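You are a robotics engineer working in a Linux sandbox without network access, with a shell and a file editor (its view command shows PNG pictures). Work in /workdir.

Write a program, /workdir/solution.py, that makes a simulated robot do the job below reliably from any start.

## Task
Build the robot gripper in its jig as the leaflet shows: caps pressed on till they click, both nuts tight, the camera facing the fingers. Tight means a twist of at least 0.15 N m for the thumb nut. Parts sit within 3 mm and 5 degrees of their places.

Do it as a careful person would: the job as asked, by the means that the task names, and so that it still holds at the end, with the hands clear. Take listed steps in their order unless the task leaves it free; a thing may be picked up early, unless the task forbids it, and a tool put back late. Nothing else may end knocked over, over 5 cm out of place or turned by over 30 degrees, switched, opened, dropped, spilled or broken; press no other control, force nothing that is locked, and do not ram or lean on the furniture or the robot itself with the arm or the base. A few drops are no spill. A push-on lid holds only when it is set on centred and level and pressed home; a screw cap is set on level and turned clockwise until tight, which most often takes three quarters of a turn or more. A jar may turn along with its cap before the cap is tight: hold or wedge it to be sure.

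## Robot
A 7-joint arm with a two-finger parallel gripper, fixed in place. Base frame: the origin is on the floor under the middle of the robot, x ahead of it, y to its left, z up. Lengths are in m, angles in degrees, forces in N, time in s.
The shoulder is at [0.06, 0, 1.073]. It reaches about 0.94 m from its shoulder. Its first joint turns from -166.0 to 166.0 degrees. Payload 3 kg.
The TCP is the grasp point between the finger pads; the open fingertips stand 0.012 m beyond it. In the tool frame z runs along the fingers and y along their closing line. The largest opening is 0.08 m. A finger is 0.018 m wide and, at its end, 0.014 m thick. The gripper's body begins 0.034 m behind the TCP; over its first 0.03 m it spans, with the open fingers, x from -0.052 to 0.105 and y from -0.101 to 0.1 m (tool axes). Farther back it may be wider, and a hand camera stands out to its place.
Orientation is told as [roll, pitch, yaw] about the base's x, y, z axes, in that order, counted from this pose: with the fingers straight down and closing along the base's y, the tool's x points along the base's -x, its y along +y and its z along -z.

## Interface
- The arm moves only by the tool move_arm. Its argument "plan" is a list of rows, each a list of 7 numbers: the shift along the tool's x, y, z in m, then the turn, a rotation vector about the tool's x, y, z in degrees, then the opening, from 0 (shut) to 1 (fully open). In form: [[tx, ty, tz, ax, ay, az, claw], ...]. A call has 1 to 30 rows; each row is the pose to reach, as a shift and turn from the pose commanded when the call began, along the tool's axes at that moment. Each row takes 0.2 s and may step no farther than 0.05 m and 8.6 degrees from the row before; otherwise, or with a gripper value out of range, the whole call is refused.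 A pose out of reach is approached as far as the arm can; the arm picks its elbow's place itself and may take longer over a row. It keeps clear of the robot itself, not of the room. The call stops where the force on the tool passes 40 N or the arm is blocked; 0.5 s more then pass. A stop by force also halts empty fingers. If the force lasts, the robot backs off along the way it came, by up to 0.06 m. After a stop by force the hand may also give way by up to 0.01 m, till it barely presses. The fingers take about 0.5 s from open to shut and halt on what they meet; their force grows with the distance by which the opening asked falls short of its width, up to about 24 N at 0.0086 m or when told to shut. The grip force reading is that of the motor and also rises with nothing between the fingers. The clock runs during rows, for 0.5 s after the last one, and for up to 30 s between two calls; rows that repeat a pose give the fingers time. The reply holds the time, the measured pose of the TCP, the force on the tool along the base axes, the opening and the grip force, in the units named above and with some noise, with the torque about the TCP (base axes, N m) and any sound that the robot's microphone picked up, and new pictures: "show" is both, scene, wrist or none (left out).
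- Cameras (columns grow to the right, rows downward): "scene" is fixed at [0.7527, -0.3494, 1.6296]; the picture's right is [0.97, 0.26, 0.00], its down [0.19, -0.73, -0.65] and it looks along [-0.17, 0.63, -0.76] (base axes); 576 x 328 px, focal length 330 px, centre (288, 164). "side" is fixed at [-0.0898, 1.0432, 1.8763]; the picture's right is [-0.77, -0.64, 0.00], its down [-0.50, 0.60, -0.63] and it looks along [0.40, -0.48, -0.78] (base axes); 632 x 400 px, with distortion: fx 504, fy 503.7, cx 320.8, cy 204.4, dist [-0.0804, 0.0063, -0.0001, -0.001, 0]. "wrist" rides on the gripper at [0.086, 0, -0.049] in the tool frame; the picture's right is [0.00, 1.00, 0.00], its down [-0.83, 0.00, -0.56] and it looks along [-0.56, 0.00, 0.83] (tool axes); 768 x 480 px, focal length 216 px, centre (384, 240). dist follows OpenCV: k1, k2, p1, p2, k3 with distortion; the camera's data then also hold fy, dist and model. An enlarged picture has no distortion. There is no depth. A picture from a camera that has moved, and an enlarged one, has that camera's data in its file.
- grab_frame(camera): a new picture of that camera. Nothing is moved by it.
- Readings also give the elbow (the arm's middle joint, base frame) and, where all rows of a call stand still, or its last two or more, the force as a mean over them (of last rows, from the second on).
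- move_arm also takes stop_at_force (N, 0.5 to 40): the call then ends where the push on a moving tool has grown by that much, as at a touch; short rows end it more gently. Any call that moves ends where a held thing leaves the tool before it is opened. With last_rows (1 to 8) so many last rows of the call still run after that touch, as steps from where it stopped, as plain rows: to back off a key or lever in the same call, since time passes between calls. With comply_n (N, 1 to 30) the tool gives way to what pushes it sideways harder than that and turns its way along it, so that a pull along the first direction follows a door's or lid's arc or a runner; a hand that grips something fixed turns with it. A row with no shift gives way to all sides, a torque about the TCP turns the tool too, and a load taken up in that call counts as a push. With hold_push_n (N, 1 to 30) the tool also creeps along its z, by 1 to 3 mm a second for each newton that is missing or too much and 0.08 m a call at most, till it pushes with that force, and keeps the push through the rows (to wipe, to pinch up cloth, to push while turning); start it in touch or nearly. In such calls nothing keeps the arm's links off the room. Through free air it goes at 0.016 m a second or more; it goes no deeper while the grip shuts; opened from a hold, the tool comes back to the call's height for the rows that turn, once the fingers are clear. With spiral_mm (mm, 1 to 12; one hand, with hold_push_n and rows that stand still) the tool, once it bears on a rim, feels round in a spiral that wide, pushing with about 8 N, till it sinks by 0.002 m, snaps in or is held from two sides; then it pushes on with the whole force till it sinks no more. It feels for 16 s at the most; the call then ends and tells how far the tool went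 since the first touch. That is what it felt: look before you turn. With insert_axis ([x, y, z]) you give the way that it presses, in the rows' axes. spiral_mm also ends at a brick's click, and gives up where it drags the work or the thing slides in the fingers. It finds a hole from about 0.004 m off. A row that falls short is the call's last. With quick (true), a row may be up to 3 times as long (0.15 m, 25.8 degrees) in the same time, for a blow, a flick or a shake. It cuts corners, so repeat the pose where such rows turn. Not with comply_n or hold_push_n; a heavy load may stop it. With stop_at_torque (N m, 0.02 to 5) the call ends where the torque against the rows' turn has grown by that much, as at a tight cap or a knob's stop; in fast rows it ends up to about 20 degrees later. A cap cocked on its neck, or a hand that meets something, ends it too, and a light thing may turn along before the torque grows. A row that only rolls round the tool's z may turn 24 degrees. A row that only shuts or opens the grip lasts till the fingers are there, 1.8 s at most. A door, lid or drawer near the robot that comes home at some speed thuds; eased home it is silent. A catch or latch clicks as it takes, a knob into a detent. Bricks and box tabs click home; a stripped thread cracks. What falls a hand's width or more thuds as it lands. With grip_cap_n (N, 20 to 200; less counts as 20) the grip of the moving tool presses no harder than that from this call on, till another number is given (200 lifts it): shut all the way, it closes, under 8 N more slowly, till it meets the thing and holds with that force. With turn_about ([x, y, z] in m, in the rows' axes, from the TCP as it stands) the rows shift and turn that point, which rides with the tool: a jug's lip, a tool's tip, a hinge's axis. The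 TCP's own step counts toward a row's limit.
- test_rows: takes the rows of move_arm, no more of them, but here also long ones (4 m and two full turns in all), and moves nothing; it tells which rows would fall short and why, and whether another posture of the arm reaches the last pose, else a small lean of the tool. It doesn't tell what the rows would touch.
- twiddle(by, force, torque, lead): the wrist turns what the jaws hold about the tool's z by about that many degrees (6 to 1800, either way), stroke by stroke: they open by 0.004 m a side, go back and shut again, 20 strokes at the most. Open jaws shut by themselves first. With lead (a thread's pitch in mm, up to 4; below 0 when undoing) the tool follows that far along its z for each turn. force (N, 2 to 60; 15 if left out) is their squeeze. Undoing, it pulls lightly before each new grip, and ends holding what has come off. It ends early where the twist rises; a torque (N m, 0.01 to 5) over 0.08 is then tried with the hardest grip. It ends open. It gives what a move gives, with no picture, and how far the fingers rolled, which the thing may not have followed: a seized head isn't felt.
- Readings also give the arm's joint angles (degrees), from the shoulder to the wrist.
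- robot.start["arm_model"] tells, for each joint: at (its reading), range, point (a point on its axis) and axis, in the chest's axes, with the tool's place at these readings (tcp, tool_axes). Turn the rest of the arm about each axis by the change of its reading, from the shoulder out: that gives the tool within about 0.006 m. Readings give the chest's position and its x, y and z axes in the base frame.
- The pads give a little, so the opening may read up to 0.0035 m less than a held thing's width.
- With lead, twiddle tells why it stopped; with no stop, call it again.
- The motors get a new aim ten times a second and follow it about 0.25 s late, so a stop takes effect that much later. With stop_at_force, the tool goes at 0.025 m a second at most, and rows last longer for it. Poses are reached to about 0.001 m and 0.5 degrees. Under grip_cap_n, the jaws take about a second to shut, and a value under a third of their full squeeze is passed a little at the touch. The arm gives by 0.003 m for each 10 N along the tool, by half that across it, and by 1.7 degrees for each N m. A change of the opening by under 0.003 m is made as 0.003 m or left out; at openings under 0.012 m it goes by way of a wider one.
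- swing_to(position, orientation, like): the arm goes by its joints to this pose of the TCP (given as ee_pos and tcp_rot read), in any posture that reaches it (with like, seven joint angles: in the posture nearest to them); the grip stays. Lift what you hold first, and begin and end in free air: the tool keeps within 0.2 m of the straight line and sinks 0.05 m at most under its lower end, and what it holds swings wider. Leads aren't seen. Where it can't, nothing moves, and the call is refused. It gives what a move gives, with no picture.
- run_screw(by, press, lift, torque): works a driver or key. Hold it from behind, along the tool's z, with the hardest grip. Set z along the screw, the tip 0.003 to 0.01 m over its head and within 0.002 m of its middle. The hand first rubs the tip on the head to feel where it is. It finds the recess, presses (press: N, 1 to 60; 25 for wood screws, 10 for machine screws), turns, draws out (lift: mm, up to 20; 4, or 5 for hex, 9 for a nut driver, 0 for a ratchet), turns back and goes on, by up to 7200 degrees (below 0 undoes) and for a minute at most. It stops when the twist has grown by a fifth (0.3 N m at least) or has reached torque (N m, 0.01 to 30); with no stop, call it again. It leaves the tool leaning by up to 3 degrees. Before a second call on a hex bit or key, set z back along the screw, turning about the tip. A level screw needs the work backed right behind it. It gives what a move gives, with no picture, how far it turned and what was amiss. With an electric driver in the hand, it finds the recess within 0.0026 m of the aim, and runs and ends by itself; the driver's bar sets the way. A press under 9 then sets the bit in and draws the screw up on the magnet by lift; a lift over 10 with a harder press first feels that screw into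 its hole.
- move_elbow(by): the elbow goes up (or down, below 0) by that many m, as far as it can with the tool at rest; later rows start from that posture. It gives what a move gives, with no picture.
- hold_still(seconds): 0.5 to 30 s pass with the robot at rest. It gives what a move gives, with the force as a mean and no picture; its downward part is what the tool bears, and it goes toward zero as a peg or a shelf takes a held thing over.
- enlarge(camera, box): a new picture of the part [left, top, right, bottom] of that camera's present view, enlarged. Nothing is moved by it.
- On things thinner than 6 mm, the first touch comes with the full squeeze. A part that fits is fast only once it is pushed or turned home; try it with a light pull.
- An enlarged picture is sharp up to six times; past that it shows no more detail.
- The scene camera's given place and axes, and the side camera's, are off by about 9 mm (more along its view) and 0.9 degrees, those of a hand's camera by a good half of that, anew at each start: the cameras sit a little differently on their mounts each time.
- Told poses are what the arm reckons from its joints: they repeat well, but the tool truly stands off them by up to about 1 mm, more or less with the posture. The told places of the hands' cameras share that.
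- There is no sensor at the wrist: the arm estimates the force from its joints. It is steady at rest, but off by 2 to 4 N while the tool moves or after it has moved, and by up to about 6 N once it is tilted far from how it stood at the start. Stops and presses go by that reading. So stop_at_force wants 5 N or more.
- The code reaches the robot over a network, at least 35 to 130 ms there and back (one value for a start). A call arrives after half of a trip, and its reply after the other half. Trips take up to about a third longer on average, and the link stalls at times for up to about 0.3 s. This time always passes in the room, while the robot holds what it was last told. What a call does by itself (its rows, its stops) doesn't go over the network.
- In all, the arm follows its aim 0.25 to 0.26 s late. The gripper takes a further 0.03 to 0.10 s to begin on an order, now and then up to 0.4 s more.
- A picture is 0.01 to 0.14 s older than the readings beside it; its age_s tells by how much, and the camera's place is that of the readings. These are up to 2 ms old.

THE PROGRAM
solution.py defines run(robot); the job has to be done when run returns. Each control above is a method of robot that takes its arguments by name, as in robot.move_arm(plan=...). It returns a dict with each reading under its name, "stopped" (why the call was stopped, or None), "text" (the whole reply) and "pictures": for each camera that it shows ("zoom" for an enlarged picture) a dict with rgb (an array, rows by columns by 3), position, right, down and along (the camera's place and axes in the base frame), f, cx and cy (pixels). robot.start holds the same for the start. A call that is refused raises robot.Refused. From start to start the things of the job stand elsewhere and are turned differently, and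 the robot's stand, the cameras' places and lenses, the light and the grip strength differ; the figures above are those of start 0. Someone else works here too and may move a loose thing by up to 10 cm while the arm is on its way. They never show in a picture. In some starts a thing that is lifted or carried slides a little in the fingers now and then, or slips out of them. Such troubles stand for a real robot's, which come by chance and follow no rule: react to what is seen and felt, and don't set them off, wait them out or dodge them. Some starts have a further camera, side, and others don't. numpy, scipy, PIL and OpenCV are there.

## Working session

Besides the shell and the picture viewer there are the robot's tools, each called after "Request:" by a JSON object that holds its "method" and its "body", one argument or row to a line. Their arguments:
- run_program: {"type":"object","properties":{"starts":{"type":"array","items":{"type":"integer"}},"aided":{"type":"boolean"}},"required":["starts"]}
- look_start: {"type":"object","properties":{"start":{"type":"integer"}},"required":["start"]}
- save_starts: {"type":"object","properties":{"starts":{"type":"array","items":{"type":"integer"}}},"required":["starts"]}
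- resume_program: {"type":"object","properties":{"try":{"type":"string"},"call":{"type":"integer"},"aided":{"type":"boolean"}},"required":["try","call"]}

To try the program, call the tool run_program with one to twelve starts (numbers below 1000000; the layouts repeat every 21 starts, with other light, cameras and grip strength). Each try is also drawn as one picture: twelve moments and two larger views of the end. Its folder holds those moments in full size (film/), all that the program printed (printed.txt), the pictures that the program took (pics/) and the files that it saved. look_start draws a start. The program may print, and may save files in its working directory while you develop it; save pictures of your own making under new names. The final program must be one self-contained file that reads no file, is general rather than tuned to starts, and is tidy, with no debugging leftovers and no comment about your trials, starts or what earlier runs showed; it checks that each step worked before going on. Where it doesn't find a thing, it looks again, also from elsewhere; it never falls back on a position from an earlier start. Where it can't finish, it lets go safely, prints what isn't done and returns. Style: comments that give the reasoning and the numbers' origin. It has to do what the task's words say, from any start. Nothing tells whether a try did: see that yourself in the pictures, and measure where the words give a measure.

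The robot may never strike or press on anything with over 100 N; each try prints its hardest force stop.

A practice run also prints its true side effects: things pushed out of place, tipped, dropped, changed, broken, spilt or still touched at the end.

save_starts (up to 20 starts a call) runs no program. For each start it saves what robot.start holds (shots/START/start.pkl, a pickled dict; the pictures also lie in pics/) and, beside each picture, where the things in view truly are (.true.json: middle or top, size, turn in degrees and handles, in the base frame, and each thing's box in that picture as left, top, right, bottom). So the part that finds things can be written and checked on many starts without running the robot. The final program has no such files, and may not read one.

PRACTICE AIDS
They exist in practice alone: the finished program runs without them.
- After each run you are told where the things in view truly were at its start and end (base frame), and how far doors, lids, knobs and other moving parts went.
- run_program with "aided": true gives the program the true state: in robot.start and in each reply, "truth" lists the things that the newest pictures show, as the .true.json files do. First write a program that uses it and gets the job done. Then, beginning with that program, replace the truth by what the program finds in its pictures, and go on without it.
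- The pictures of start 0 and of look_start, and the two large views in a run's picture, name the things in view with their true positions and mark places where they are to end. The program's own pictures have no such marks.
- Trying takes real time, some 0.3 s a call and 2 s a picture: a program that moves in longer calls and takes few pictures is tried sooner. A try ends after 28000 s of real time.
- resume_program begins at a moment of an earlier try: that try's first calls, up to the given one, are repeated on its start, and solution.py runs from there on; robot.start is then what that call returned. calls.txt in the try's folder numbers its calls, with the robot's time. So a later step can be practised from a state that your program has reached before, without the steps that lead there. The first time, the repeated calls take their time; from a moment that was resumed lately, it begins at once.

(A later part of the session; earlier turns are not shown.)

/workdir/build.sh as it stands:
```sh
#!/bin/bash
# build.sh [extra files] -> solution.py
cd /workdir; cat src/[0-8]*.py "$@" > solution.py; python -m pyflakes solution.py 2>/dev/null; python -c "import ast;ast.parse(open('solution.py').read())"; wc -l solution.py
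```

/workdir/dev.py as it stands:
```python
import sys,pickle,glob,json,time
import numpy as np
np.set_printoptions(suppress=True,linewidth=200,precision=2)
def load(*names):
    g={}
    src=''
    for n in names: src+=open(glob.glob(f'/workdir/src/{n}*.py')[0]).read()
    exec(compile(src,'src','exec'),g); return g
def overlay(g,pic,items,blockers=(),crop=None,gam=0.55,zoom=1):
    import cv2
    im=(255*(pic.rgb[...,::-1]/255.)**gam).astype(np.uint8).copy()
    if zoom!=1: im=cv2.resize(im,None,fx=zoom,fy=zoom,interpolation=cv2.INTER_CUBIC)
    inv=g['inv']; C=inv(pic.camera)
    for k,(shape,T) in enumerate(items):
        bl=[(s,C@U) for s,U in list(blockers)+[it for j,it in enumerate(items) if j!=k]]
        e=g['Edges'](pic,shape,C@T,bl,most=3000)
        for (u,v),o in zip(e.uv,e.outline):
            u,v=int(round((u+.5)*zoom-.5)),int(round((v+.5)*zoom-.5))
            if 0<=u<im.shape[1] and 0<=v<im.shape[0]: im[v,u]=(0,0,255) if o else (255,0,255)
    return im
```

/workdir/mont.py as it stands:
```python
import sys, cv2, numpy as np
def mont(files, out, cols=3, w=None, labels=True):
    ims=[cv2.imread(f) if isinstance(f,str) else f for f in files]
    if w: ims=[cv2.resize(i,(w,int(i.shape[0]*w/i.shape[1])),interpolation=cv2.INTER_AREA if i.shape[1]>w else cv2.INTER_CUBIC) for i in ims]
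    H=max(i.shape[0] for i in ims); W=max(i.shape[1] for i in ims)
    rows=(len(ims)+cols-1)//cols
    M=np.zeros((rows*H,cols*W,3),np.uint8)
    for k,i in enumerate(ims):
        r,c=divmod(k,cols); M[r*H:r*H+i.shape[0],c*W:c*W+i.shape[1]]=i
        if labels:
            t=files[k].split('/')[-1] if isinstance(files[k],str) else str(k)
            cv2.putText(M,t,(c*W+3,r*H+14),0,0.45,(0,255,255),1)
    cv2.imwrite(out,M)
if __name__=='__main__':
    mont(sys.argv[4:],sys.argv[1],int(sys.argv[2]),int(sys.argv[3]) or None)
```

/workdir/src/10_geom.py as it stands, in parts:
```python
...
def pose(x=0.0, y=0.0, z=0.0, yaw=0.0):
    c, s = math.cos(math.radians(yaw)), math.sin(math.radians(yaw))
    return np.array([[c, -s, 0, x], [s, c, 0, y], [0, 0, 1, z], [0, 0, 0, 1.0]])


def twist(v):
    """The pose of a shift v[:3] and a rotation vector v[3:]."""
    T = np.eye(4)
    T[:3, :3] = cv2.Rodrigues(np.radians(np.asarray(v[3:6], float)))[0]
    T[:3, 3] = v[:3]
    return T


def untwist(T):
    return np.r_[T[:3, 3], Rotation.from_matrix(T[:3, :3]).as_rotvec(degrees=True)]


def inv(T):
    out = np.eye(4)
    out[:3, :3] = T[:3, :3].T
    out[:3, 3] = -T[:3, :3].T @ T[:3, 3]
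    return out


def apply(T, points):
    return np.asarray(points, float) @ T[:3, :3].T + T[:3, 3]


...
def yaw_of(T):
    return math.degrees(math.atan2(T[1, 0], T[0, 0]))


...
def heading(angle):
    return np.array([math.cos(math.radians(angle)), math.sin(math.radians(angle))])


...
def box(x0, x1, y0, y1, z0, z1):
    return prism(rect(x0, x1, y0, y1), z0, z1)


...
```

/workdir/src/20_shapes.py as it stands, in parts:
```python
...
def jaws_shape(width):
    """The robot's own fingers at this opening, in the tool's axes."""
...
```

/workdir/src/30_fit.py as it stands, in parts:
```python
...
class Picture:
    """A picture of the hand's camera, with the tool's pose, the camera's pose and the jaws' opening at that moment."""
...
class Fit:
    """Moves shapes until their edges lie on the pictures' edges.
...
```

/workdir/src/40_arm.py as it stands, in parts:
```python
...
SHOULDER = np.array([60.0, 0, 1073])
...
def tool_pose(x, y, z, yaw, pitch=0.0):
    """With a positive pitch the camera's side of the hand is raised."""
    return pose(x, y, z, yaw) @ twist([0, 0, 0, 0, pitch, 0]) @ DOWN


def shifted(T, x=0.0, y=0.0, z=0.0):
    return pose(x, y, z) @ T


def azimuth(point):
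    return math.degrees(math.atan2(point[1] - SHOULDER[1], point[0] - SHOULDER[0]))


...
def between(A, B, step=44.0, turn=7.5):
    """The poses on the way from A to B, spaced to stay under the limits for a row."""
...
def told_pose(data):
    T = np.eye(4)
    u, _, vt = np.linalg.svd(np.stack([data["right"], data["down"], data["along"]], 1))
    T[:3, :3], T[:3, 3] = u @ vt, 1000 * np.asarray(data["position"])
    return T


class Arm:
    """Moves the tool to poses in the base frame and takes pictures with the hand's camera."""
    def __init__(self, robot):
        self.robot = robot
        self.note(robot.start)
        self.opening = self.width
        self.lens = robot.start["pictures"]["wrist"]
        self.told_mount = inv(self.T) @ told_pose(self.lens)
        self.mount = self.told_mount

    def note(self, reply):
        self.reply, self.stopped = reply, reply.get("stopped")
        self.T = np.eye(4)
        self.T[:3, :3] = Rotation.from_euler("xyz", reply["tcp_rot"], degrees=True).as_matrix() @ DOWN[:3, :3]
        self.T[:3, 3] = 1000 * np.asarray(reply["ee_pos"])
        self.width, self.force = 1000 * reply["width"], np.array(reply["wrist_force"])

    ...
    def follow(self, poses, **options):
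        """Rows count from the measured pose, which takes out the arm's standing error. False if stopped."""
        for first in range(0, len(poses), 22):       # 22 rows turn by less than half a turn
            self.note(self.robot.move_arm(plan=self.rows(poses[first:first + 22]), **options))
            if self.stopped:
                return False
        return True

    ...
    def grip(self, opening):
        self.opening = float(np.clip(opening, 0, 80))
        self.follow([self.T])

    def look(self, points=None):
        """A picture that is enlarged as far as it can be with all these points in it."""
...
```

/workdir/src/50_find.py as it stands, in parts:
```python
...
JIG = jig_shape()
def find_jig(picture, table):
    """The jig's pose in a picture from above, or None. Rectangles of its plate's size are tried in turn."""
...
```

View /workdir/v/a.png

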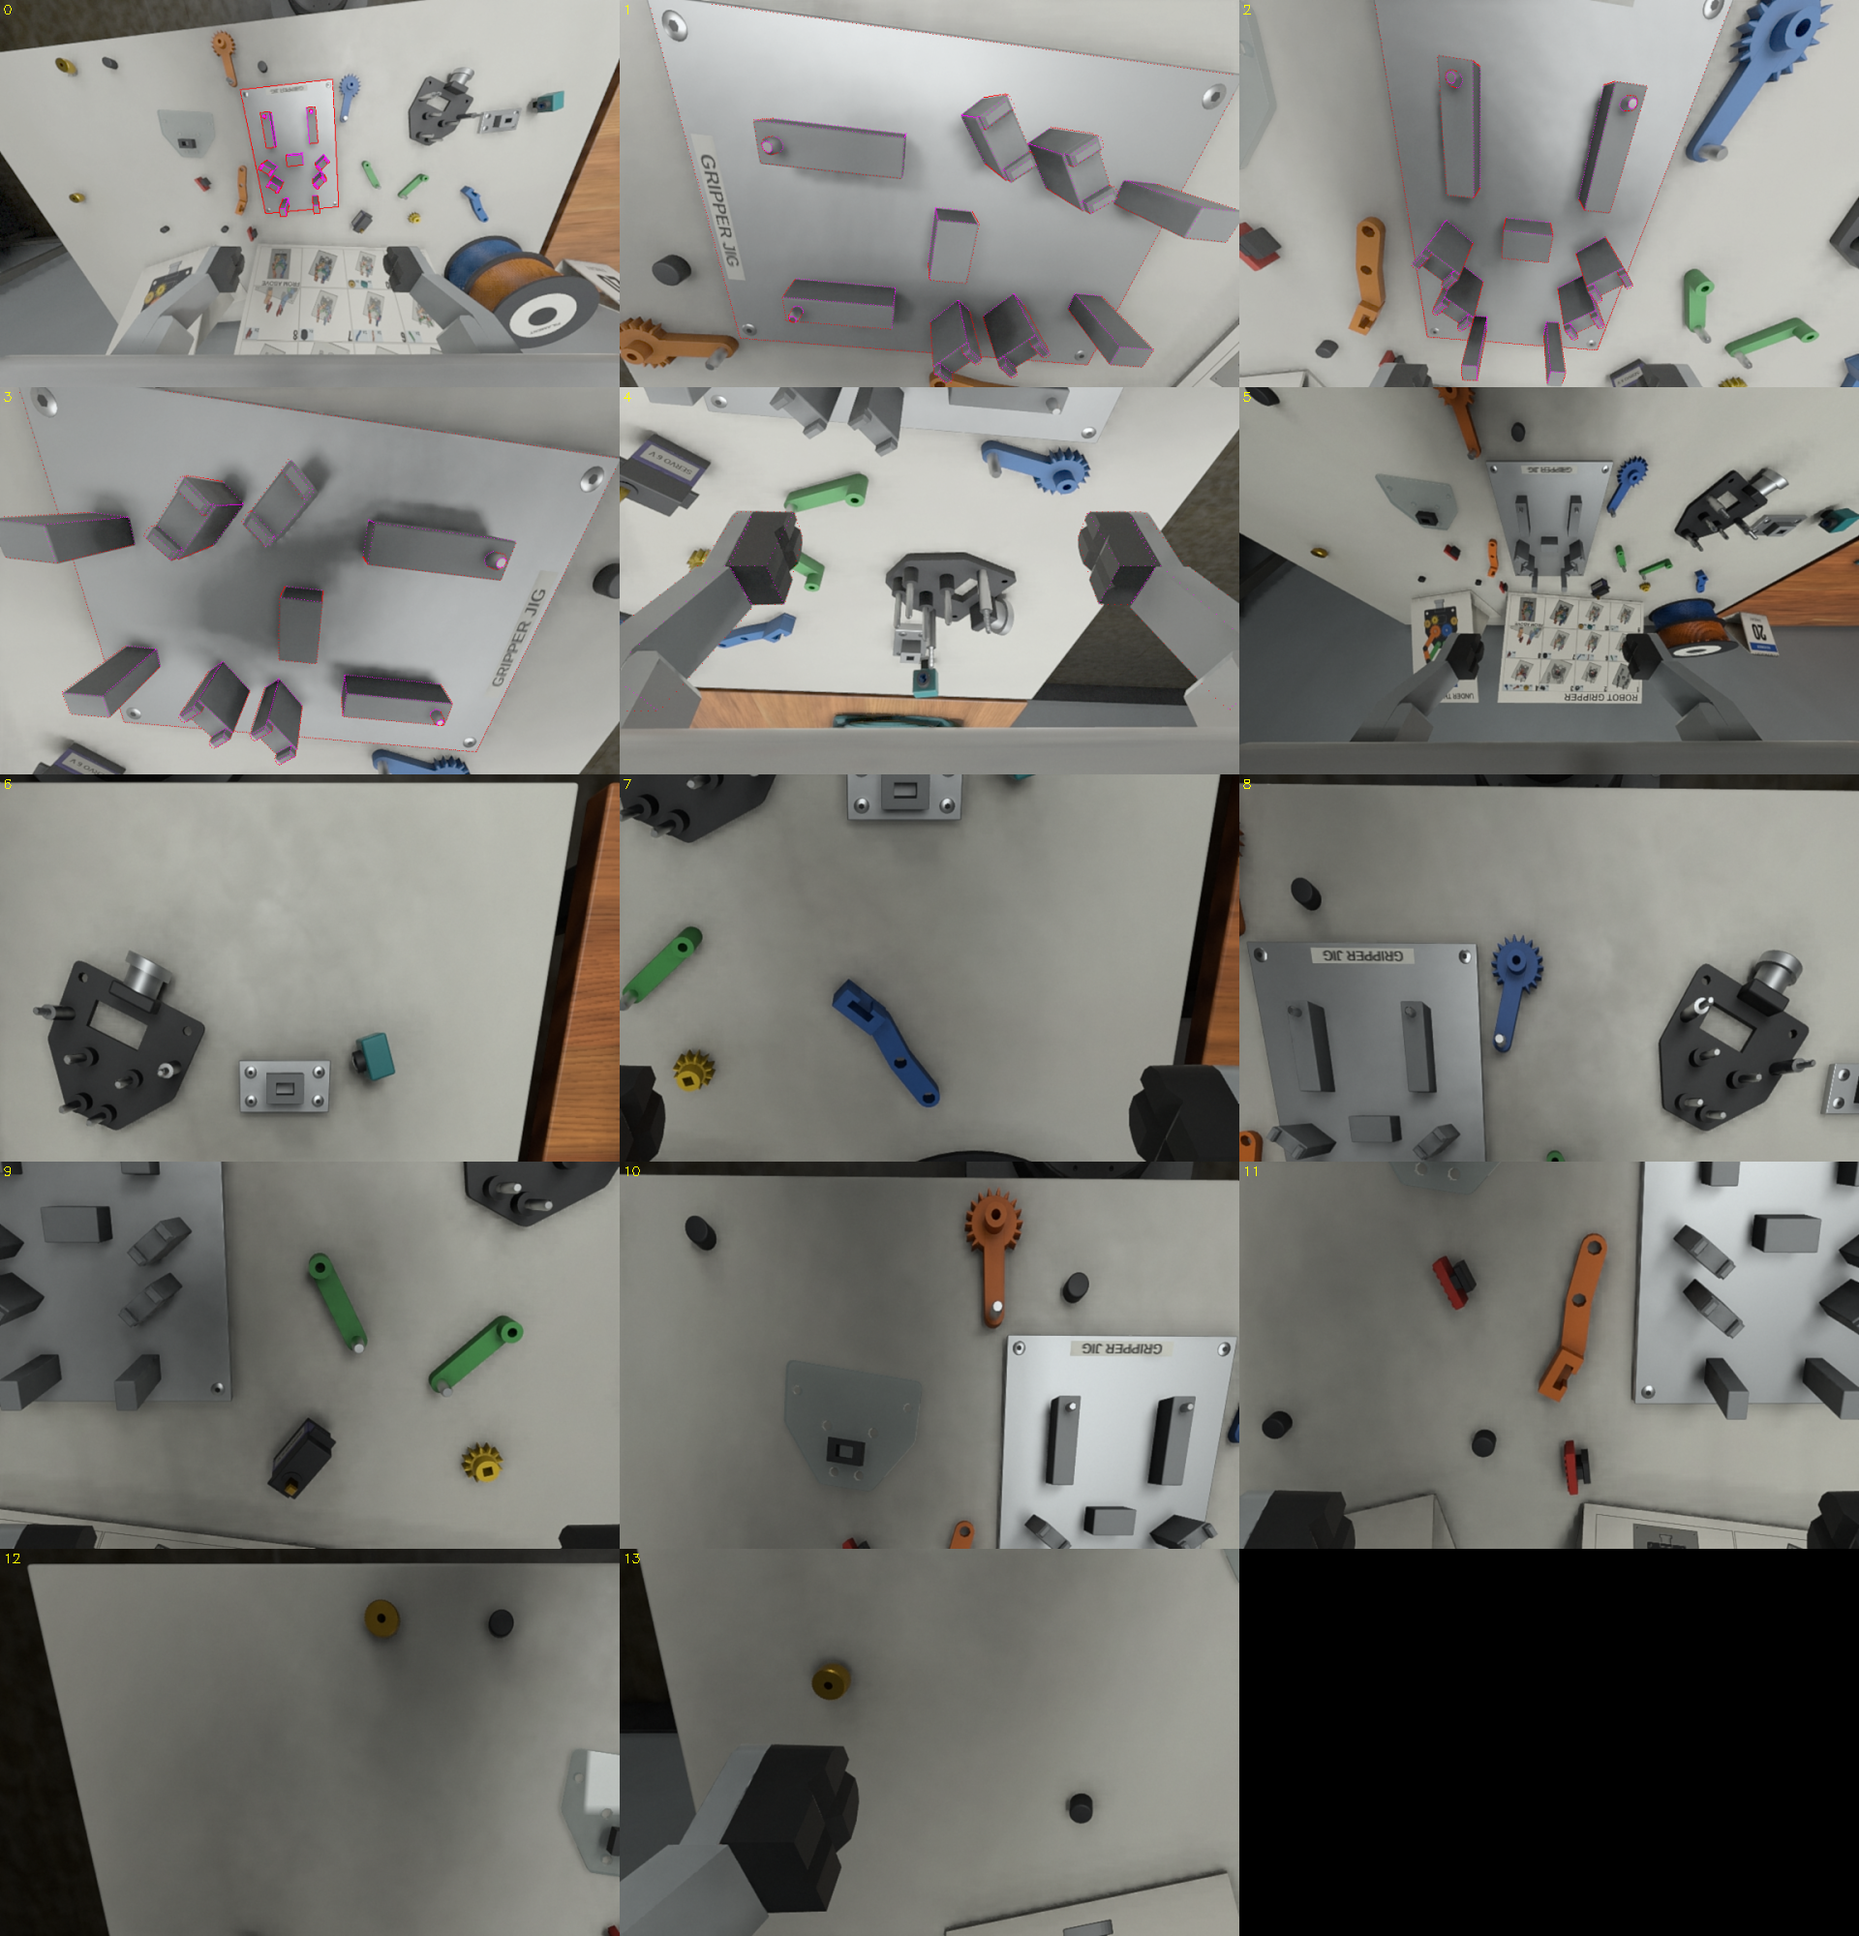

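```bash
cd /workdir; cat > probes/scan.py <<'EOF'
def run(robot):
    import pickle
    arm=Arm(robot); out={'start':robot.start,'mount':arm.told_mount,'after':[]}
    def rec(name,pts=None):
        p=arm.look(pts); out.setdefault(name,[]).append((arm.last_look['pictures']['zoom'],arm.T,arm.width))
        if name=='cal':
            T=arm.T; arm.note(robot.hold_still(seconds=0.5)); out['after'].append((T,arm.T))
        return p
    def go(T): arm.follow(between(arm.T,T)+[T,T])
    table=735.0
    scene=told_pose(robot.start['pictures']['scene'])
    aim=scene[:3,3]+scene[:3,2]*(table-scene[2,3])/scene[2,2]
    az=azimuth(aim); r=np.linalg.norm(aim[:2]-SHOULDER[:2])
    go(shifted(arm.T,z=max(0,table+300-arm.T[2,3])))
    go(tool_pose(*(SHOULDER[:2]+heading(az)*(r-20)),table+300,az,8))
    p=rec('lookout')
    J=find_jig(p,table)
    if J is None:
        print('no jig'); pickle.dump(out,open('data.pkl','wb')); return
    J=pose(*J[:2,3],table,yaw_of(J)); out['jig']=J
    az=azimuth(J[:3,3]); c=apply(J,[0,20,0])
    for yaw in (-80,5,90,170):
        go(tool_pose(*(c[:2]+heading(az+yaw)*10),table+135,az+yaw))
        rec('cal',apply(J,JIG.corners))
        if yaw==5:
            arm.grip(30); rec('jaws',apply(arm.T,box(-12,12,-32,32,-10,14))); arm.grip(80)
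    go(shifted(arm.T,z=100))
    for x in (-420,-140,140,420):
        yaw=yaw_of(J)+90
        p=apply(J,[x,35,0])[:2]; d=p-SHOULDER[:2]; p=SHOULDER[:2]+d*min(1,690/np.linalg.norm(d))
        go(tool_pose(*p,table+340,yaw,8))
        for y0,y1 in ((-205,70),(-10,265)):
            rec('scan',apply(J,box(x-190,x+190,y0,y1,0,1)))
    go(tool_pose(*apply(J,[200,0,0])[:2],table+330,yaw_of(J)+90,-25))
    rec('boards')
    go(tool_pose(*apply(J,[-200,0,0])[:2],table+330,yaw_of(J)+90,-25))
    rec('boards')
    pickle.dump(out,open('data.pkl','wb'))
EOF
./build.sh probes/scan.py
```

```text
635 solution.py
```

Request:
{"method": "run_program", "body": {
  "starts": [1,3,4,8,9,10,12,17]
}}

```text
start 1: the program crashed; ended at 0 s after 1 calls; force stops 0; side effects: none; picture: runs/009_start1/film.png
truly, at the start (base frame, m): gripper frame middle [0.33, 0.564, 0.764], turned -63.0 degrees; servo middle [0.184, 0.618, 0.76], turned 10.0 degrees; pinion middle [0.272, 0.456, 0.744], turned 32.0 degrees; gear link middle [0.061, 0.776, 0.748], turned 165.0 degrees; guide link middle [0.406, 0.736, 0.748], turned -79.0 degrees; finger middle [0.251, 0.805, 0.743], turned -58.0 degrees; finger pad middle [0.582, 0.567, 0.745], turned -1.0 degrees; gear link middle [0.565, 0.146, 0.748], turned -27.0 degrees; guide link middle [0.378, 0.342, 0.748], turned 168.0 degrees; finger middle [0.593, 0.394, 0.743], turned -76.0 degrees; finger pad middle [0.729, 0.353, 0.745], turned 107.0 degrees; cover middle [0.7, 0.225, 0.745], turned 36.0 degrees; wrist camera middle [0.215, 0.515, 0.753], turned 175.0 degrees; pin cap middle [0.784, 0.12, 0.741], turned 69.0 degrees; pin cap middle [0.624, 0.313, 0.741], turned 144.0 degrees; pin cap middle [0.7, 0.404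, 0.741], turned -80.0 degrees
truly, at the end (base frame, m): gripper frame middle [0.33, 0.564, 0.764], turned -63.0 degrees; servo middle [0.184, 0.618, 0.76], turned 10.0 degrees; pinion middle [0.272, 0.456, 0.744], turned 32.0 degrees; gear link middle [0.061, 0.776, 0.748], turned 165.0 degrees; guide link middle [0.406, 0.736, 0.748], turned -79.0 degrees; finger middle [0.251, 0.805, 0.743], turned -58.0 degrees; finger pad middle [0.582, 0.567, 0.745], turned -1.0 degrees; gear link middle [0.565, 0.146, 0.748], turned -27.0 degrees; guide link middle [0.378, 0.342, 0.748], turned 168.0 degrees; finger middle [0.593, 0.394, 0.743], turned -76.0 degrees; finger pad middle [0.729, 0.353, 0.745], turned 107.0 degrees; cover middle [0.7, 0.225, 0.745], turned 36.0 degrees; wrist camera middle [0.215, 0.515, 0.753], turned 175.0 degrees; pin cap middle [0.784, 0.12, 0.741], turned 69.0 degrees; pin cap middle [0.624, 0.313, 0.741], turned 144.0 degrees; pin cap middle [0.7, 0.404, 0.741], turned -80.0 degrees
Traceback (most recent call last):
  File "solution.py", line 611, in run
    go(shifted(arm.T,z=max(0,table+300-arm.T[2,3])))
    ~~^^^^^^^^^^^^^^^^^^^^^^^^^^^^^^^^^^^^^^^^^^^^^^
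  File "solution.py", line 606, in go
    def go(T): arm.follow(between(arm.T,T)+[T,T])
               ~~~~~~~~~~^^^^^^^^^^^^^^^^^^^^^^^^
  File "solution.py", line 536, in follow
    self.note(self.robot.move_arm(plan=self.rows(poses[first:first + 22]), **options))
              ~~~~~~~~~~~~~~~~~~~^^^^^^^^^^^^^^^^^^^^^^^^^^^^^^^^^^^^^^^^^^^^^^^^^^^^
Refused: 1.0012500000000002 is not a number from 0 to 1

start 3: the program ran to its end; ended at 49 s after 36 calls; force stops 0; side effects: none; picture: runs/009_start3/film.png
truly, at the start (base frame, m): gripper frame middle [0.277, 0.445, 0.764], turned -40.0 degrees; servo middle [0.251, 0.68, 0.76], turned 85.0 degrees; pinion middle [0.422, 0.671, 0.744], turned -101.0 degrees; gear link middle [0.396, 0.565, 0.748], turned 114.0 degrees; guide link middle [0.192, 0.623, 0.748], turned -68.0 degrees; finger middle [0.203, 0.832, 0.743], turned -133.0 degrees; finger pad middle [0.798, 0.188, 0.745], turned -37.0 degrees; gear link middle [0.723, 0.243, 0.748], turned -129.0 degrees; guide link middle [0.749, 0.351, 0.748], turned 4.0 degrees; finger middle [0.55, 0.341, 0.743], turned 139.0 degrees; finger pad middle [0.673, 0.48, 0.745], turned -123.0 degrees; cover middle [0.903, 0.133, 0.745], turned 51.0 degrees; wrist camera middle [0.327, 0.74, 0.753], turned -72.0 degrees; pin cap middle [0.706, 0.049, 0.741], turned 77.0 degrees; pin cap middle [0.442, 0.234, 0.741], turned 109.0 degrees; pin cap middle [0.668, 0.35, 0.741], turned -152.0 degrees
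truly, at the end (base frame, m): gripper frame middle [0.277, 0.445, 0.764], turned -40.0 degrees; servo middle [0.251, 0.68, 0.76], turned 85.0 degrees; pinion middle [0.422, 0.671, 0.744], turned -101.0 degrees; gear link middle [0.396, 0.565, 0.748], turned 114.0 degrees; guide link middle [0.192, 0.623, 0.748], turned -68.0 degrees; finger middle [0.203, 0.832, 0.743], turned -133.0 degrees; finger pad middle [0.798, 0.188, 0.745], turned -37.0 degrees; gear link middle [0.723, 0.243, 0.748], turned -129.0 degrees; guide link middle [0.749, 0.351, 0.748], turned 4.0 degrees; finger middle [0.55, 0.341, 0.743], turned 139.0 degrees; finger pad middle [0.673, 0.48, 0.745], turned -123.0 degrees; cover middle [0.903, 0.133, 0.745], turned 51.0 degrees; wrist camera middle [0.327, 0.74, 0.753], turned -72.0 degrees; pin cap middle [0.706, 0.049, 0.741], turned 77.0 degrees; pin cap middle [0.442, 0.234, 0.741], turned 109.0 degrees; pin cap middle [0.668, 0.35, 0.741], turned -152.0 degrees

start 4: the program ran to its end; ended at 47 s after 36 calls; force stops 0; side effects: none; picture: runs/009_start4/film.png
truly, at the start (base frame, m): gripper frame middle [0.269, 0.575, 0.764], turned -167.0 degrees; servo middle [0.038, 0.758, 0.76], turned -79.0 degrees; pinion middle [0.399, 0.666, 0.744], turned 48.0 degrees; gear link middle [-0.03, 0.665, 0.748], turned 68.0 degrees; guide link middle [0.038, 0.574, 0.748], turned 162.0 degrees; finger middle [0.283, 0.796, 0.743], turned 168.0 degrees; finger pad middle [0.69, 0.413, 0.745], turned 20.0 degrees; gear link middle [0.289, 0.309, 0.748], turned -68.0 degrees; guide link middle [0.602, 0.355, 0.748], turned -13.0 degrees; finger middle [0.782, 0.164, 0.743], turned 73.0 degrees; finger pad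 middle [0.355, 0.246, 0.745], turned 58.0 degrees; cover middle [0.495, 0.22, 0.745], turned -180.0 degrees; wrist camera middle [0.097, 0.623, 0.753], turned 152.0 degrees; pin cap middle [0.689, 0.193, 0.741], turned 10.0 degrees; pin cap middle [0.785, 0.307, 0.741], turned 174.0 degrees; pin cap middle [0.486, 0.367, 0.741], turned -46.0 degrees
truly, at the end (base frame, m): gripper frame middle [0.269, 0.575, 0.764], turned -167.0 degrees; servo middle [0.038, 0.758, 0.76], turned -79.0 degrees; pinion middle [0.399, 0.666, 0.744], turned 48.0 degrees; gear link middle [-0.03, 0.665, 0.748], turned 68.0 degrees; guide link middle [0.038, 0.574, 0.748], turned 162.0 degrees; finger middle [0.283, 0.796, 0.743], turned 168.0 degrees; finger pad middle [0.69, 0.413, 0.745], turned 20.0 degrees; gear link middle [0.289, 0.309, 0.748], turned -68.0 degrees; guide link middle [0.602, 0.355, 0.748], turned -13.0 degrees; finger middle [0.782, 0.164, 0.743], turned 73.0 degrees; finger pad middle [0.355, 0.246, 0.745], turned 58.0 degrees; cover middle [0.495, 0.22, 0.745], turned -180.0 degrees; wrist camera middle [0.097, 0.623, 0.753], turned 152.0 degrees; pin cap middle [0.689, 0.193, 0.741], turned 10.0 degrees; pin cap middle [0.785, 0.307, 0.741], turned 174.0 degrees; pin cap middle [0.486, 0.367, 0.741], turned -46.0 degrees

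start 8: the program ran to its end; ended at 47 s after 36 calls; force stops 0; side effects: none; picture: runs/009_start8/film.png
truly, at the start (base frame, m): gripper frame middle [0.592, 0.105, 0.764], turned 134.0 degrees; servo middle [0.441, 0.213, 0.76], turned -119.0 degrees; pinion middle [0.45, -0.057, 0.744], turned 134.0 degrees; gear link middle [0.681, 0.345, 0.748], turned 99.0 degrees; guide link middle [0.748, -0.135, 0.748], turned 97.0 degrees; finger middle [0.531, 0.311, 0.743], turned 177.0 degrees; finger pad middle [0.429, -0.224, 0.745], turned 80.0 degrees; gear link middle [0.494, -0.332, 0.748], turned 47.0 degrees; guide link middle [0.539, -0.208, 0.748], turned -1.0 degrees; finger middle [0.709, -0.213, 0.743], turned 101.0 degrees; finger pad middle [0.614, -0.229, 0.745], turned -83.0 degrees; cover middle [0.618, -0.391, 0.745], turned -90.0 degrees; wrist camera middle [0.643, 0.239, 0.753], turned 115.0 degrees; pin cap middle [0.748, -0.367, 0.741], turned 87.0 degrees; pin cap middle [0.463, -0.105, 0.741], turned -131.0 degrees; pin cap middle [0.679, -0.309, 0.741], turned -58.0 degrees
truly, at the end (base frame, m): gripper frame middle [0.592, 0.105, 0.764], turned 134.0 degrees; servo middle [0.441, 0.213, 0.76], turned -119.0 degrees; pinion middle [0.45, -0.057, 0.744], turned 134.0 degrees; gear link middle [0.681, 0.345, 0.748], turned 99.0 degrees; guide link middle [0.748, -0.135, 0.748], turned 97.0 degrees; finger middle [0.531, 0.311, 0.743], turned 177.0 degrees; finger pad middle [0.429, -0.224, 0.745], turned 80.0 degrees; gear link middle [0.494, -0.332, 0.748], turned 47.0 degrees; guide link middle [0.539, -0.208, 0.748], turned -1.0 degrees; finger middle [0.709, -0.213, 0.743], turned 101.0 degrees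; finger pad middle [0.614, -0.229, 0.745], turned -83.0 degrees; cover middle [0.618, -0.391, 0.745], turned -90.0 degrees; wrist camera middle [0.643, 0.239, 0.753], turned 115.0 degrees; pin cap middle [0.748, -0.367, 0.741], turned 87.0 degrees; pin cap middle [0.463, -0.105, 0.741], turned -131.0 degrees; pin cap middle [0.679, -0.309, 0.741], turned -58.0 degrees

start 9: the program ran to its end; ended at 47 s after 36 calls; force stops 0; side effects: none; picture: runs/009_start9/film.png
truly, at the start (base frame, m): gripper frame middle [0.365, 0.305, 0.764], turned -23.0 degrees; servo middle [0.461, 0.471, 0.76], turned 118.0 degrees; pinion middle [0.297, 0.546, 0.744], turned -138.0 degrees; gear link middle [0.243, 0.373, 0.748], turned -77.0 degrees; guide link middle [0.276, 0.64, 0.748], turned 59.0 degrees; finger middle [0.073, 0.455, 0.743], turned -72.0 degrees; finger pad middle [0.748, -0.185, 0.745], turned -73.0 degrees; gear link middle [0.517, -0.001, 0.748], turned -2.0 degrees; guide link middle [0.599, -0.106, 0.748], turned 111.0 degrees; finger middle [0.723, 0.132, 0.743], turned 99.0 degrees; finger pad middle [0.881, -0.072, 0.745], turned -155.0 degrees; cover middle [0.76, -0.037, 0.745], turned 139.0 degrees; wrist camera middle [0.48, 0.542, 0.753], turned 163.0 degrees; pin cap middle [0.699, 0.271, 0.741], turned 166.0 degrees; pin cap middle [0.828, -0.202, 0.741], turned 161.0 degrees; pin cap middle [0.862, 0.047, 0.741], turned 105.0 degrees
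truly, at the end (base frame, m): gripper frame middle [0.365, 0.305, 0.764], turned -23.0 degrees; servo middle [0.461, 0.471, 0.76], turned 118.0 degrees; pinion middle [0.297, 0.546, 0.744], turned -138.0 degrees; gear link middle [0.243, 0.373, 0.748], turned -77.0 degrees; guide link middle [0.276, 0.64, 0.748], turned 59.0 degrees; finger middle [0.073, 0.455, 0.743], turned -72.0 degrees; finger pad middle [0.748, -0.185, 0.745], turned -73.0 degrees; gear link middle [0.517, -0.001, 0.748], turned -2.0 degrees; guide link middle [0.599, -0.106, 0.748], turned 111.0 degrees; finger middle [0.723, 0.132, 0.743], turned 99.0 degrees; finger pad middle [0.881, -0.072, 0.745], turned -155.0 degrees; cover middle [0.76, -0.037, 0.745], turned 139.0 degrees; wrist camera middle [0.48, 0.542, 0.753], turned 163.0 degrees; pin cap middle [0.699, 0.271, 0.741], turned 166.0 degrees; pin cap middle [0.828, -0.202, 0.741], turned 161.0 degrees; pin cap middle [0.862, 0.047, 0.741], turned 105.0 degrees

start 10: the program ran to its end; ended at 47 s after 36 calls; force stops 0; side effects: none; picture: runs/009_start10/film.png
truly, at the start (base frame, m): gripper frame middle [0.358, 0.593, 0.764], turned 156.0 degrees; servo middle [0.301, 0.413, 0.76], turned 35.0 degrees; pinion middle [0.227, 0.663, 0.744], turned -97.0 degrees; gear link middle [0.24, 0.782, 0.748], turned 163.0 degrees; guide link middle [0.217, 0.504, 0.748], turned 2.0 degrees; finger middle [0.02, 0.733, 0.743], turned 178.0 degrees; finger pad middle [0.45, 0.229, 0.745], turned -130.0 degrees; gear link middle [0.411, 0.301, 0.748], turned -28.0 degrees; guide link middle [0.775, 0.306, 0.748], turned -108.0 degrees; finger middle [0.631, 0.376, 0.743], turned 171.0 degrees; finger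 pad middle [0.663, 0.47, 0.745], turned -29.0 degrees; cover middle [0.699, 0.042, 0.745], turned -97.0 degrees; wrist camera middle [0.314, 0.735, 0.753], turned 125.0 degrees; pin cap middle [0.57, 0.242, 0.741], turned 160.0 degrees; pin cap middle [0.512, 0.383, 0.741], turned 94.0 degrees; pin cap middle [0.552, 0.205, 0.741], turned -176.0 degrees
truly, at the end (base frame, m): gripper frame middle [0.358, 0.593, 0.764], turned 156.0 degrees; servo middle [0.301, 0.413, 0.76], turned 35.0 degrees; pinion middle [0.227, 0.663, 0.744], turned -97.0 degrees; gear link middle [0.24, 0.782, 0.748], turned 163.0 degrees; guide link middle [0.217, 0.504, 0.748], turned 2.0 degrees; finger middle [0.02, 0.733, 0.743], turned 178.0 degrees; finger pad middle [0.45, 0.229, 0.745], turned -130.0 degrees; gear link middle [0.411, 0.301, 0.748], turned -28.0 degrees; guide link middle [0.775, 0.306, 0.748], turned -108.0 degrees; finger middle [0.631, 0.376, 0.743], turned 171.0 degrees; finger pad middle [0.663, 0.47, 0.745], turned -29.0 degrees; cover middle [0.699, 0.042, 0.745], turned -97.0 degrees; wrist camera middle [0.314, 0.735, 0.753], turned 125.0 degrees; pin cap middle [0.57, 0.242, 0.741], turned 160.0 degrees; pin cap middle [0.512, 0.383, 0.741], turned 94.0 degrees; pin cap middle [0.552, 0.205, 0.741], turned -176.0 degrees

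start 12: the program ran to its end; ended at 49 s after 36 calls; force stops 0; side effects: none; picture: runs/009_start12/film.png
truly, at the start (base frame, m): gripper frame middle [0.326, 0.679, 0.764], turned 45.0 degrees; servo middle [0.218, 0.568, 0.76], turned 175.0 degrees; pinion middle [0.37, 0.421, 0.744], turned 122.0 degrees; gear link middle [0.19, 0.797, 0.748], turned 71.0 degrees; guide link middle [0.38, 0.535, 0.748], turned 54.0 degrees; finger middle [0.506, 0.681, 0.743], turned -99.0 degrees; finger pad middle [0.646, 0.393, 0.745], turned -100.0 degrees; gear link middle [0.601, 0.213, 0.748], turned -59.0 degrees; guide link middle [0.416, 0.343, 0.748], turned 126.0 degrees; finger middle [0.7, 0.448, 0.743], turned -113.0 degrees; finger pad middle [0.519, 0.257, 0.745], turned -169.0 degrees; cover middle [0.775, 0.223, 0.745], turned 141.0 degrees; wrist camera middle [0.379, 0.747, 0.753], turned -115.0 degrees; pin cap middle [0.631, 0.599, 0.741], turned 34.0 degrees; pin cap middle [0.651, 0.335, 0.741], turned -84.0 degrees; pin cap middle [0.456, 0.29, 0.741], turned 59.0 degrees
truly, at the end (base frame, m): gripper frame middle [0.326, 0.679, 0.764], turned 45.0 degrees; servo middle [0.218, 0.568, 0.76], turned 175.0 degrees; pinion middle [0.37, 0.421, 0.744], turned 122.0 degrees; gear link middle [0.19, 0.797, 0.748], turned 71.0 degrees; guide link middle [0.38, 0.535, 0.748], turned 54.0 degrees; finger middle [0.506, 0.681, 0.743], turned -99.0 degrees; finger pad middle [0.646, 0.393, 0.745], turned -100.0 degrees; gear link middle [0.601, 0.213, 0.748], turned -59.0 degrees; guide link middle [0.416, 0.343, 0.748], turned 126.0 degrees; finger middle [0.7, 0.448, 0.743], turned -113.0 degrees; finger pad middle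 [0.519, 0.257, 0.745], turned -169.0 degrees; cover middle [0.775, 0.223, 0.745], turned 141.0 degrees; wrist camera middle [0.379, 0.747, 0.753], turned -115.0 degrees; pin cap middle [0.631, 0.599, 0.741], turned 34.0 degrees; pin cap middle [0.651, 0.335, 0.741], turned -84.0 degrees; pin cap middle [0.456, 0.29, 0.741], turned 59.0 degrees

start 17: the program crashed; ended at 0 s after 1 calls; force stops 0; side effects: none; picture: runs/009_start17/film.png
truly, at the start (base frame, m): gripper frame middle [0.31, 0.486, 0.764], turned -41.0 degrees; servo middle [0.258, 0.372, 0.76], turned 159.0 degrees; pinion middle [0.186, 0.464, 0.744], turned 13.0 degrees; gear link middle [0.144, 0.779, 0.748], turned 136.0 degrees; guide link middle [0.496, 0.584, 0.748], turned -162.0 degrees; finger middle [0.305, 0.644, 0.743], turned 111.0 degrees; finger pad middle [0.567, 0.066, 0.745], turned -130.0 degrees; gear link middle [0.355, 0.29, 0.748], turned -10.0 degrees; guide link middle [0.74, 0.209, 0.748], turned 2.0 degrees; finger middle [0.665, 0.377, 0.743], turned -73.0 degrees; finger pad middle [0.641, 0.166, 0.745], turned 47.0 degrees; cover middle [0.505, 0.208, 0.745], turned 137.0 degrees; wrist camera middle [0.151, 0.535, 0.753], turned 96.0 degrees; pin cap middle [0.595, 0.022, 0.741], turned -8.0 degrees; pin cap middle [0.488, 0.107, 0.741], turned 121.0 degrees; pin cap middle [0.413, 0.243, 0.741], turned -23.0 degrees
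truly, at the end (base frame, m): gripper frame middle [0.31, 0.486, 0.764], turned -41.0 degrees; servo middle [0.258, 0.372, 0.76], turned 159.0 degrees; pinion middle [0.186, 0.464, 0.744], turned 13.0 degrees; gear link middle [0.144, 0.779, 0.748], turned 136.0 degrees; guide link middle [0.496, 0.584, 0.748], turned -162.0 degrees; finger middle [0.305, 0.644, 0.743], turned 111.0 degrees; finger pad middle [0.567, 0.066, 0.745], turned -130.0 degrees; gear link middle [0.355, 0.29, 0.748], turned -10.0 degrees; guide link middle [0.74, 0.209, 0.748], turned 2.0 degrees; finger middle [0.665, 0.377, 0.743], turned -73.0 degrees; finger pad middle [0.641, 0.166, 0.745], turned 47.0 degrees; cover middle [0.505, 0.208, 0.745], turned 137.0 degrees; wrist camera middle [0.151, 0.535, 0.753], turned 96.0 degrees; pin cap middle [0.595, 0.022, 0.741], turned -8.0 degrees; pin cap middle [0.488, 0.107, 0.741], turned 121.0 degrees; pin cap middle [0.413, 0.243, 0.741], turned -23.0 degrees
Traceback (most recent call last):
  File "solution.py", line 611, in run
    go(shifted(arm.T,z=max(0,table+300-arm.T[2,3])))
    ~~^^^^^^^^^^^^^^^^^^^^^^^^^^^^^^^^^^^^^^^^^^^^^^
  File "solution.py", line 606, in go
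    def go(T): arm.follow(between(arm.T,T)+[T,T])
               ~~~~~~~~~~^^^^^^^^^^^^^^^^^^^^^^^^
  File "solution.py", line 536, in follow
    self.note(self.robot.move_arm(plan=self.rows(poses[first:first + 22]), **options))
              ~~~~~~~~~~~~~~~~~~~^^^^^^^^^^^^^^^^^^^^^^^^^^^^^^^^^^^^^^^^^^^^^^^^^^^^
Refused: 1.0025 is not a number from 0 to 1
```

```bash
cd /workdir; sed -i 's/self.opening = self.width$/self.opening = min(self.width, 80.0)/' src/40_arm.py; cat > t5.py <<'EOF'
from dev import *
from mont import mont
g=load('00','10','20','30','40','50'); globals().update(g)
NOM=np.array([[0,-0.82694,-0.56229,85.9],[1,0,0,0],[0,-0.56229,0.82694,-49.3],[0,0,0,1]])
def calibrate(M,J,views,close,rot=0.0):
    jaws=jaws_shape(round(close.width,1)); wide=jaws_shape(80)
    def seen(k,p):
        back=inv(p.tool)
        return lambda x: inv(M@twist(x[:6]))@inv(twist(x[10+6*k:16+6*k]))@back@J@pose(*x[6:10])
    sights=[(p,JIG,seen(k,p),[(wide,inv(M))]) for k,p in enumerate(views)]
    sights.append((close,jaws,lambda x: inv(M@twist(x[:6])),()))
    spread=[5,5,5,.7,.7,.7,8,8,8,1]+[0.3,.3,.3,rot,rot,rot]*len(views)
    return Fit(sights,spread,(10,7,5,3,2,1.2,0.7,0.45,0.45))
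ims=[];cal={}
for run in sorted(glob.glob('runs/009*/data.pkl')):
    D=pickle.load(open(run,'rb')); M=D['mount']
    print(run,'creep',np.array([np.abs(untwist(inv(a)@b)).max() for a,b in D['after']]))
    for mode in ('read','told'):
        P=lambda n:[Picture(d,T if mode=='read' else told_pose(d)@inv(M),M,w) for d,T,w in D[n]]
        f=calibrate(M,D['jig'],P('cal'),P('jaws')[0],0.1); e=f.x[10:].reshape(-1,6)
        J=D['jig']@pose(*f.x[6:10])
        print('  ',mode,f.x[:6],'sup %.2f'%f.support,'rms',np.sqrt((e**2).mean(0)),J[:3,3],'%.2f'%yaw_of(J))
        if mode=='read': cal[run]=(M@twist(f.x[:6]),J)
    M,J=cal[run]; mode='read'; p=P('jaws')[0]
    ims.append(overlay(g,p,[(jaws_shape(p.width),p.tool)]))
pickle.dump(cal,open('cal.pkl','wb'))
mont(ims,'v/a.png',2,768)
EOF
python t5.py
```

```text
runs/009_start10/data.pkl creep [0.2 0.1 0.1 0.1]
   read [ 2.19  0.85  0.67 -0.14  0.18 -0.04] sup 0.40 rms [0.23 0.27 0.14 0.03 0.07 0.02] [441.5  450.81 738.48] -45.27
   told [ 2.79  1.59  3.01 -0.15  0.23 -0.16] sup 0.45 rms [0.21 0.35 0.14 0.04 0.07 0.03] [441.95 452.15 737.03] -45.17
runs/009_start12/data.pkl creep [0.2  0.1  0.07 0.14]
   read [ 1.1  -0.74  0.1   0.05 -0.24 -0.05] sup 0.85 rms [0.21 0.02 0.06 0.06 0.04 0.03] [512.36 456.08 734.91] -45.07
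   told [ 1.15 -0.88  0.11 -0.02 -0.23  0.  ] sup 0.84 rms [0.17 0.2  0.1  0.07 0.04 0.02] [512.35 456.59 734.74] -45.14
runs/009_start3/data.pkl creep [0.1  0.   0.07 0.08]
   read [ 7.3  -0.41  3.51 -0.04 -0.33 -0.09] sup 0.79 rms [0.11 0.07 0.12 0.05 0.01 0.03] [477.62 420.01 734.83] -45.02
   told [ 7.27 -0.38  3.51 -0.02 -0.3  -0.08] sup 0.78 rms [0.08 0.07 0.16 0.06 0.02 0.02] [477.12 419.97 734.94] -45.06
runs/009_start4/data.pkl creep [0.17 0.14 0.1  0.1 ]
   read [-2.95  4.19 -2.35  0.15 -0.15 -0.02] sup 0.85 rms [0.2  0.05 0.08 0.05 0.03 0.03] [406.31 420.76 735.13] -45.05
   told [-2.86  4.23 -2.58  0.22 -0.14  0.06] sup 0.85 rms [0.24 0.23 0.07 0.04 0.02 0.02] [406.18 421.27 735.34] -45.15
runs/009_start8/data.pkl creep [0.  0.1 0.1 0. ]
   read [ 1.56  0.31  6.88  0.69 -0.18 -0.59] sup 0.29 rms [0.16 0.09 0.14 0.04 0.04 0.04] [581.48 -90.5  731.34] -90.10
   told [ 1.8   1.07  8.43  0.67  0.13 -0.24] sup 0.36 rms [0.07 0.07 0.19 0.02 0.02 0.05] [584.07 -89.23 731.23] -90.17
runs/009_start9/data.pkl creep [0.1  0.13 0.09 0.1 ]
   read [ 1.88 -6.64  6.53  0.1   0.01  0.51] sup 0.82 rms [0.18 0.13 0.03 0.03 0.07 0.04] [512.57 172.73 734.94] -45.05
   told [ 1.92 -6.66  6.87 -0.03 -0.04  0.46] sup 0.81 rms [0.05 0.06 0.14 0.06 0.05 0.03] [513.35 172.62 734.81] -45.00
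```

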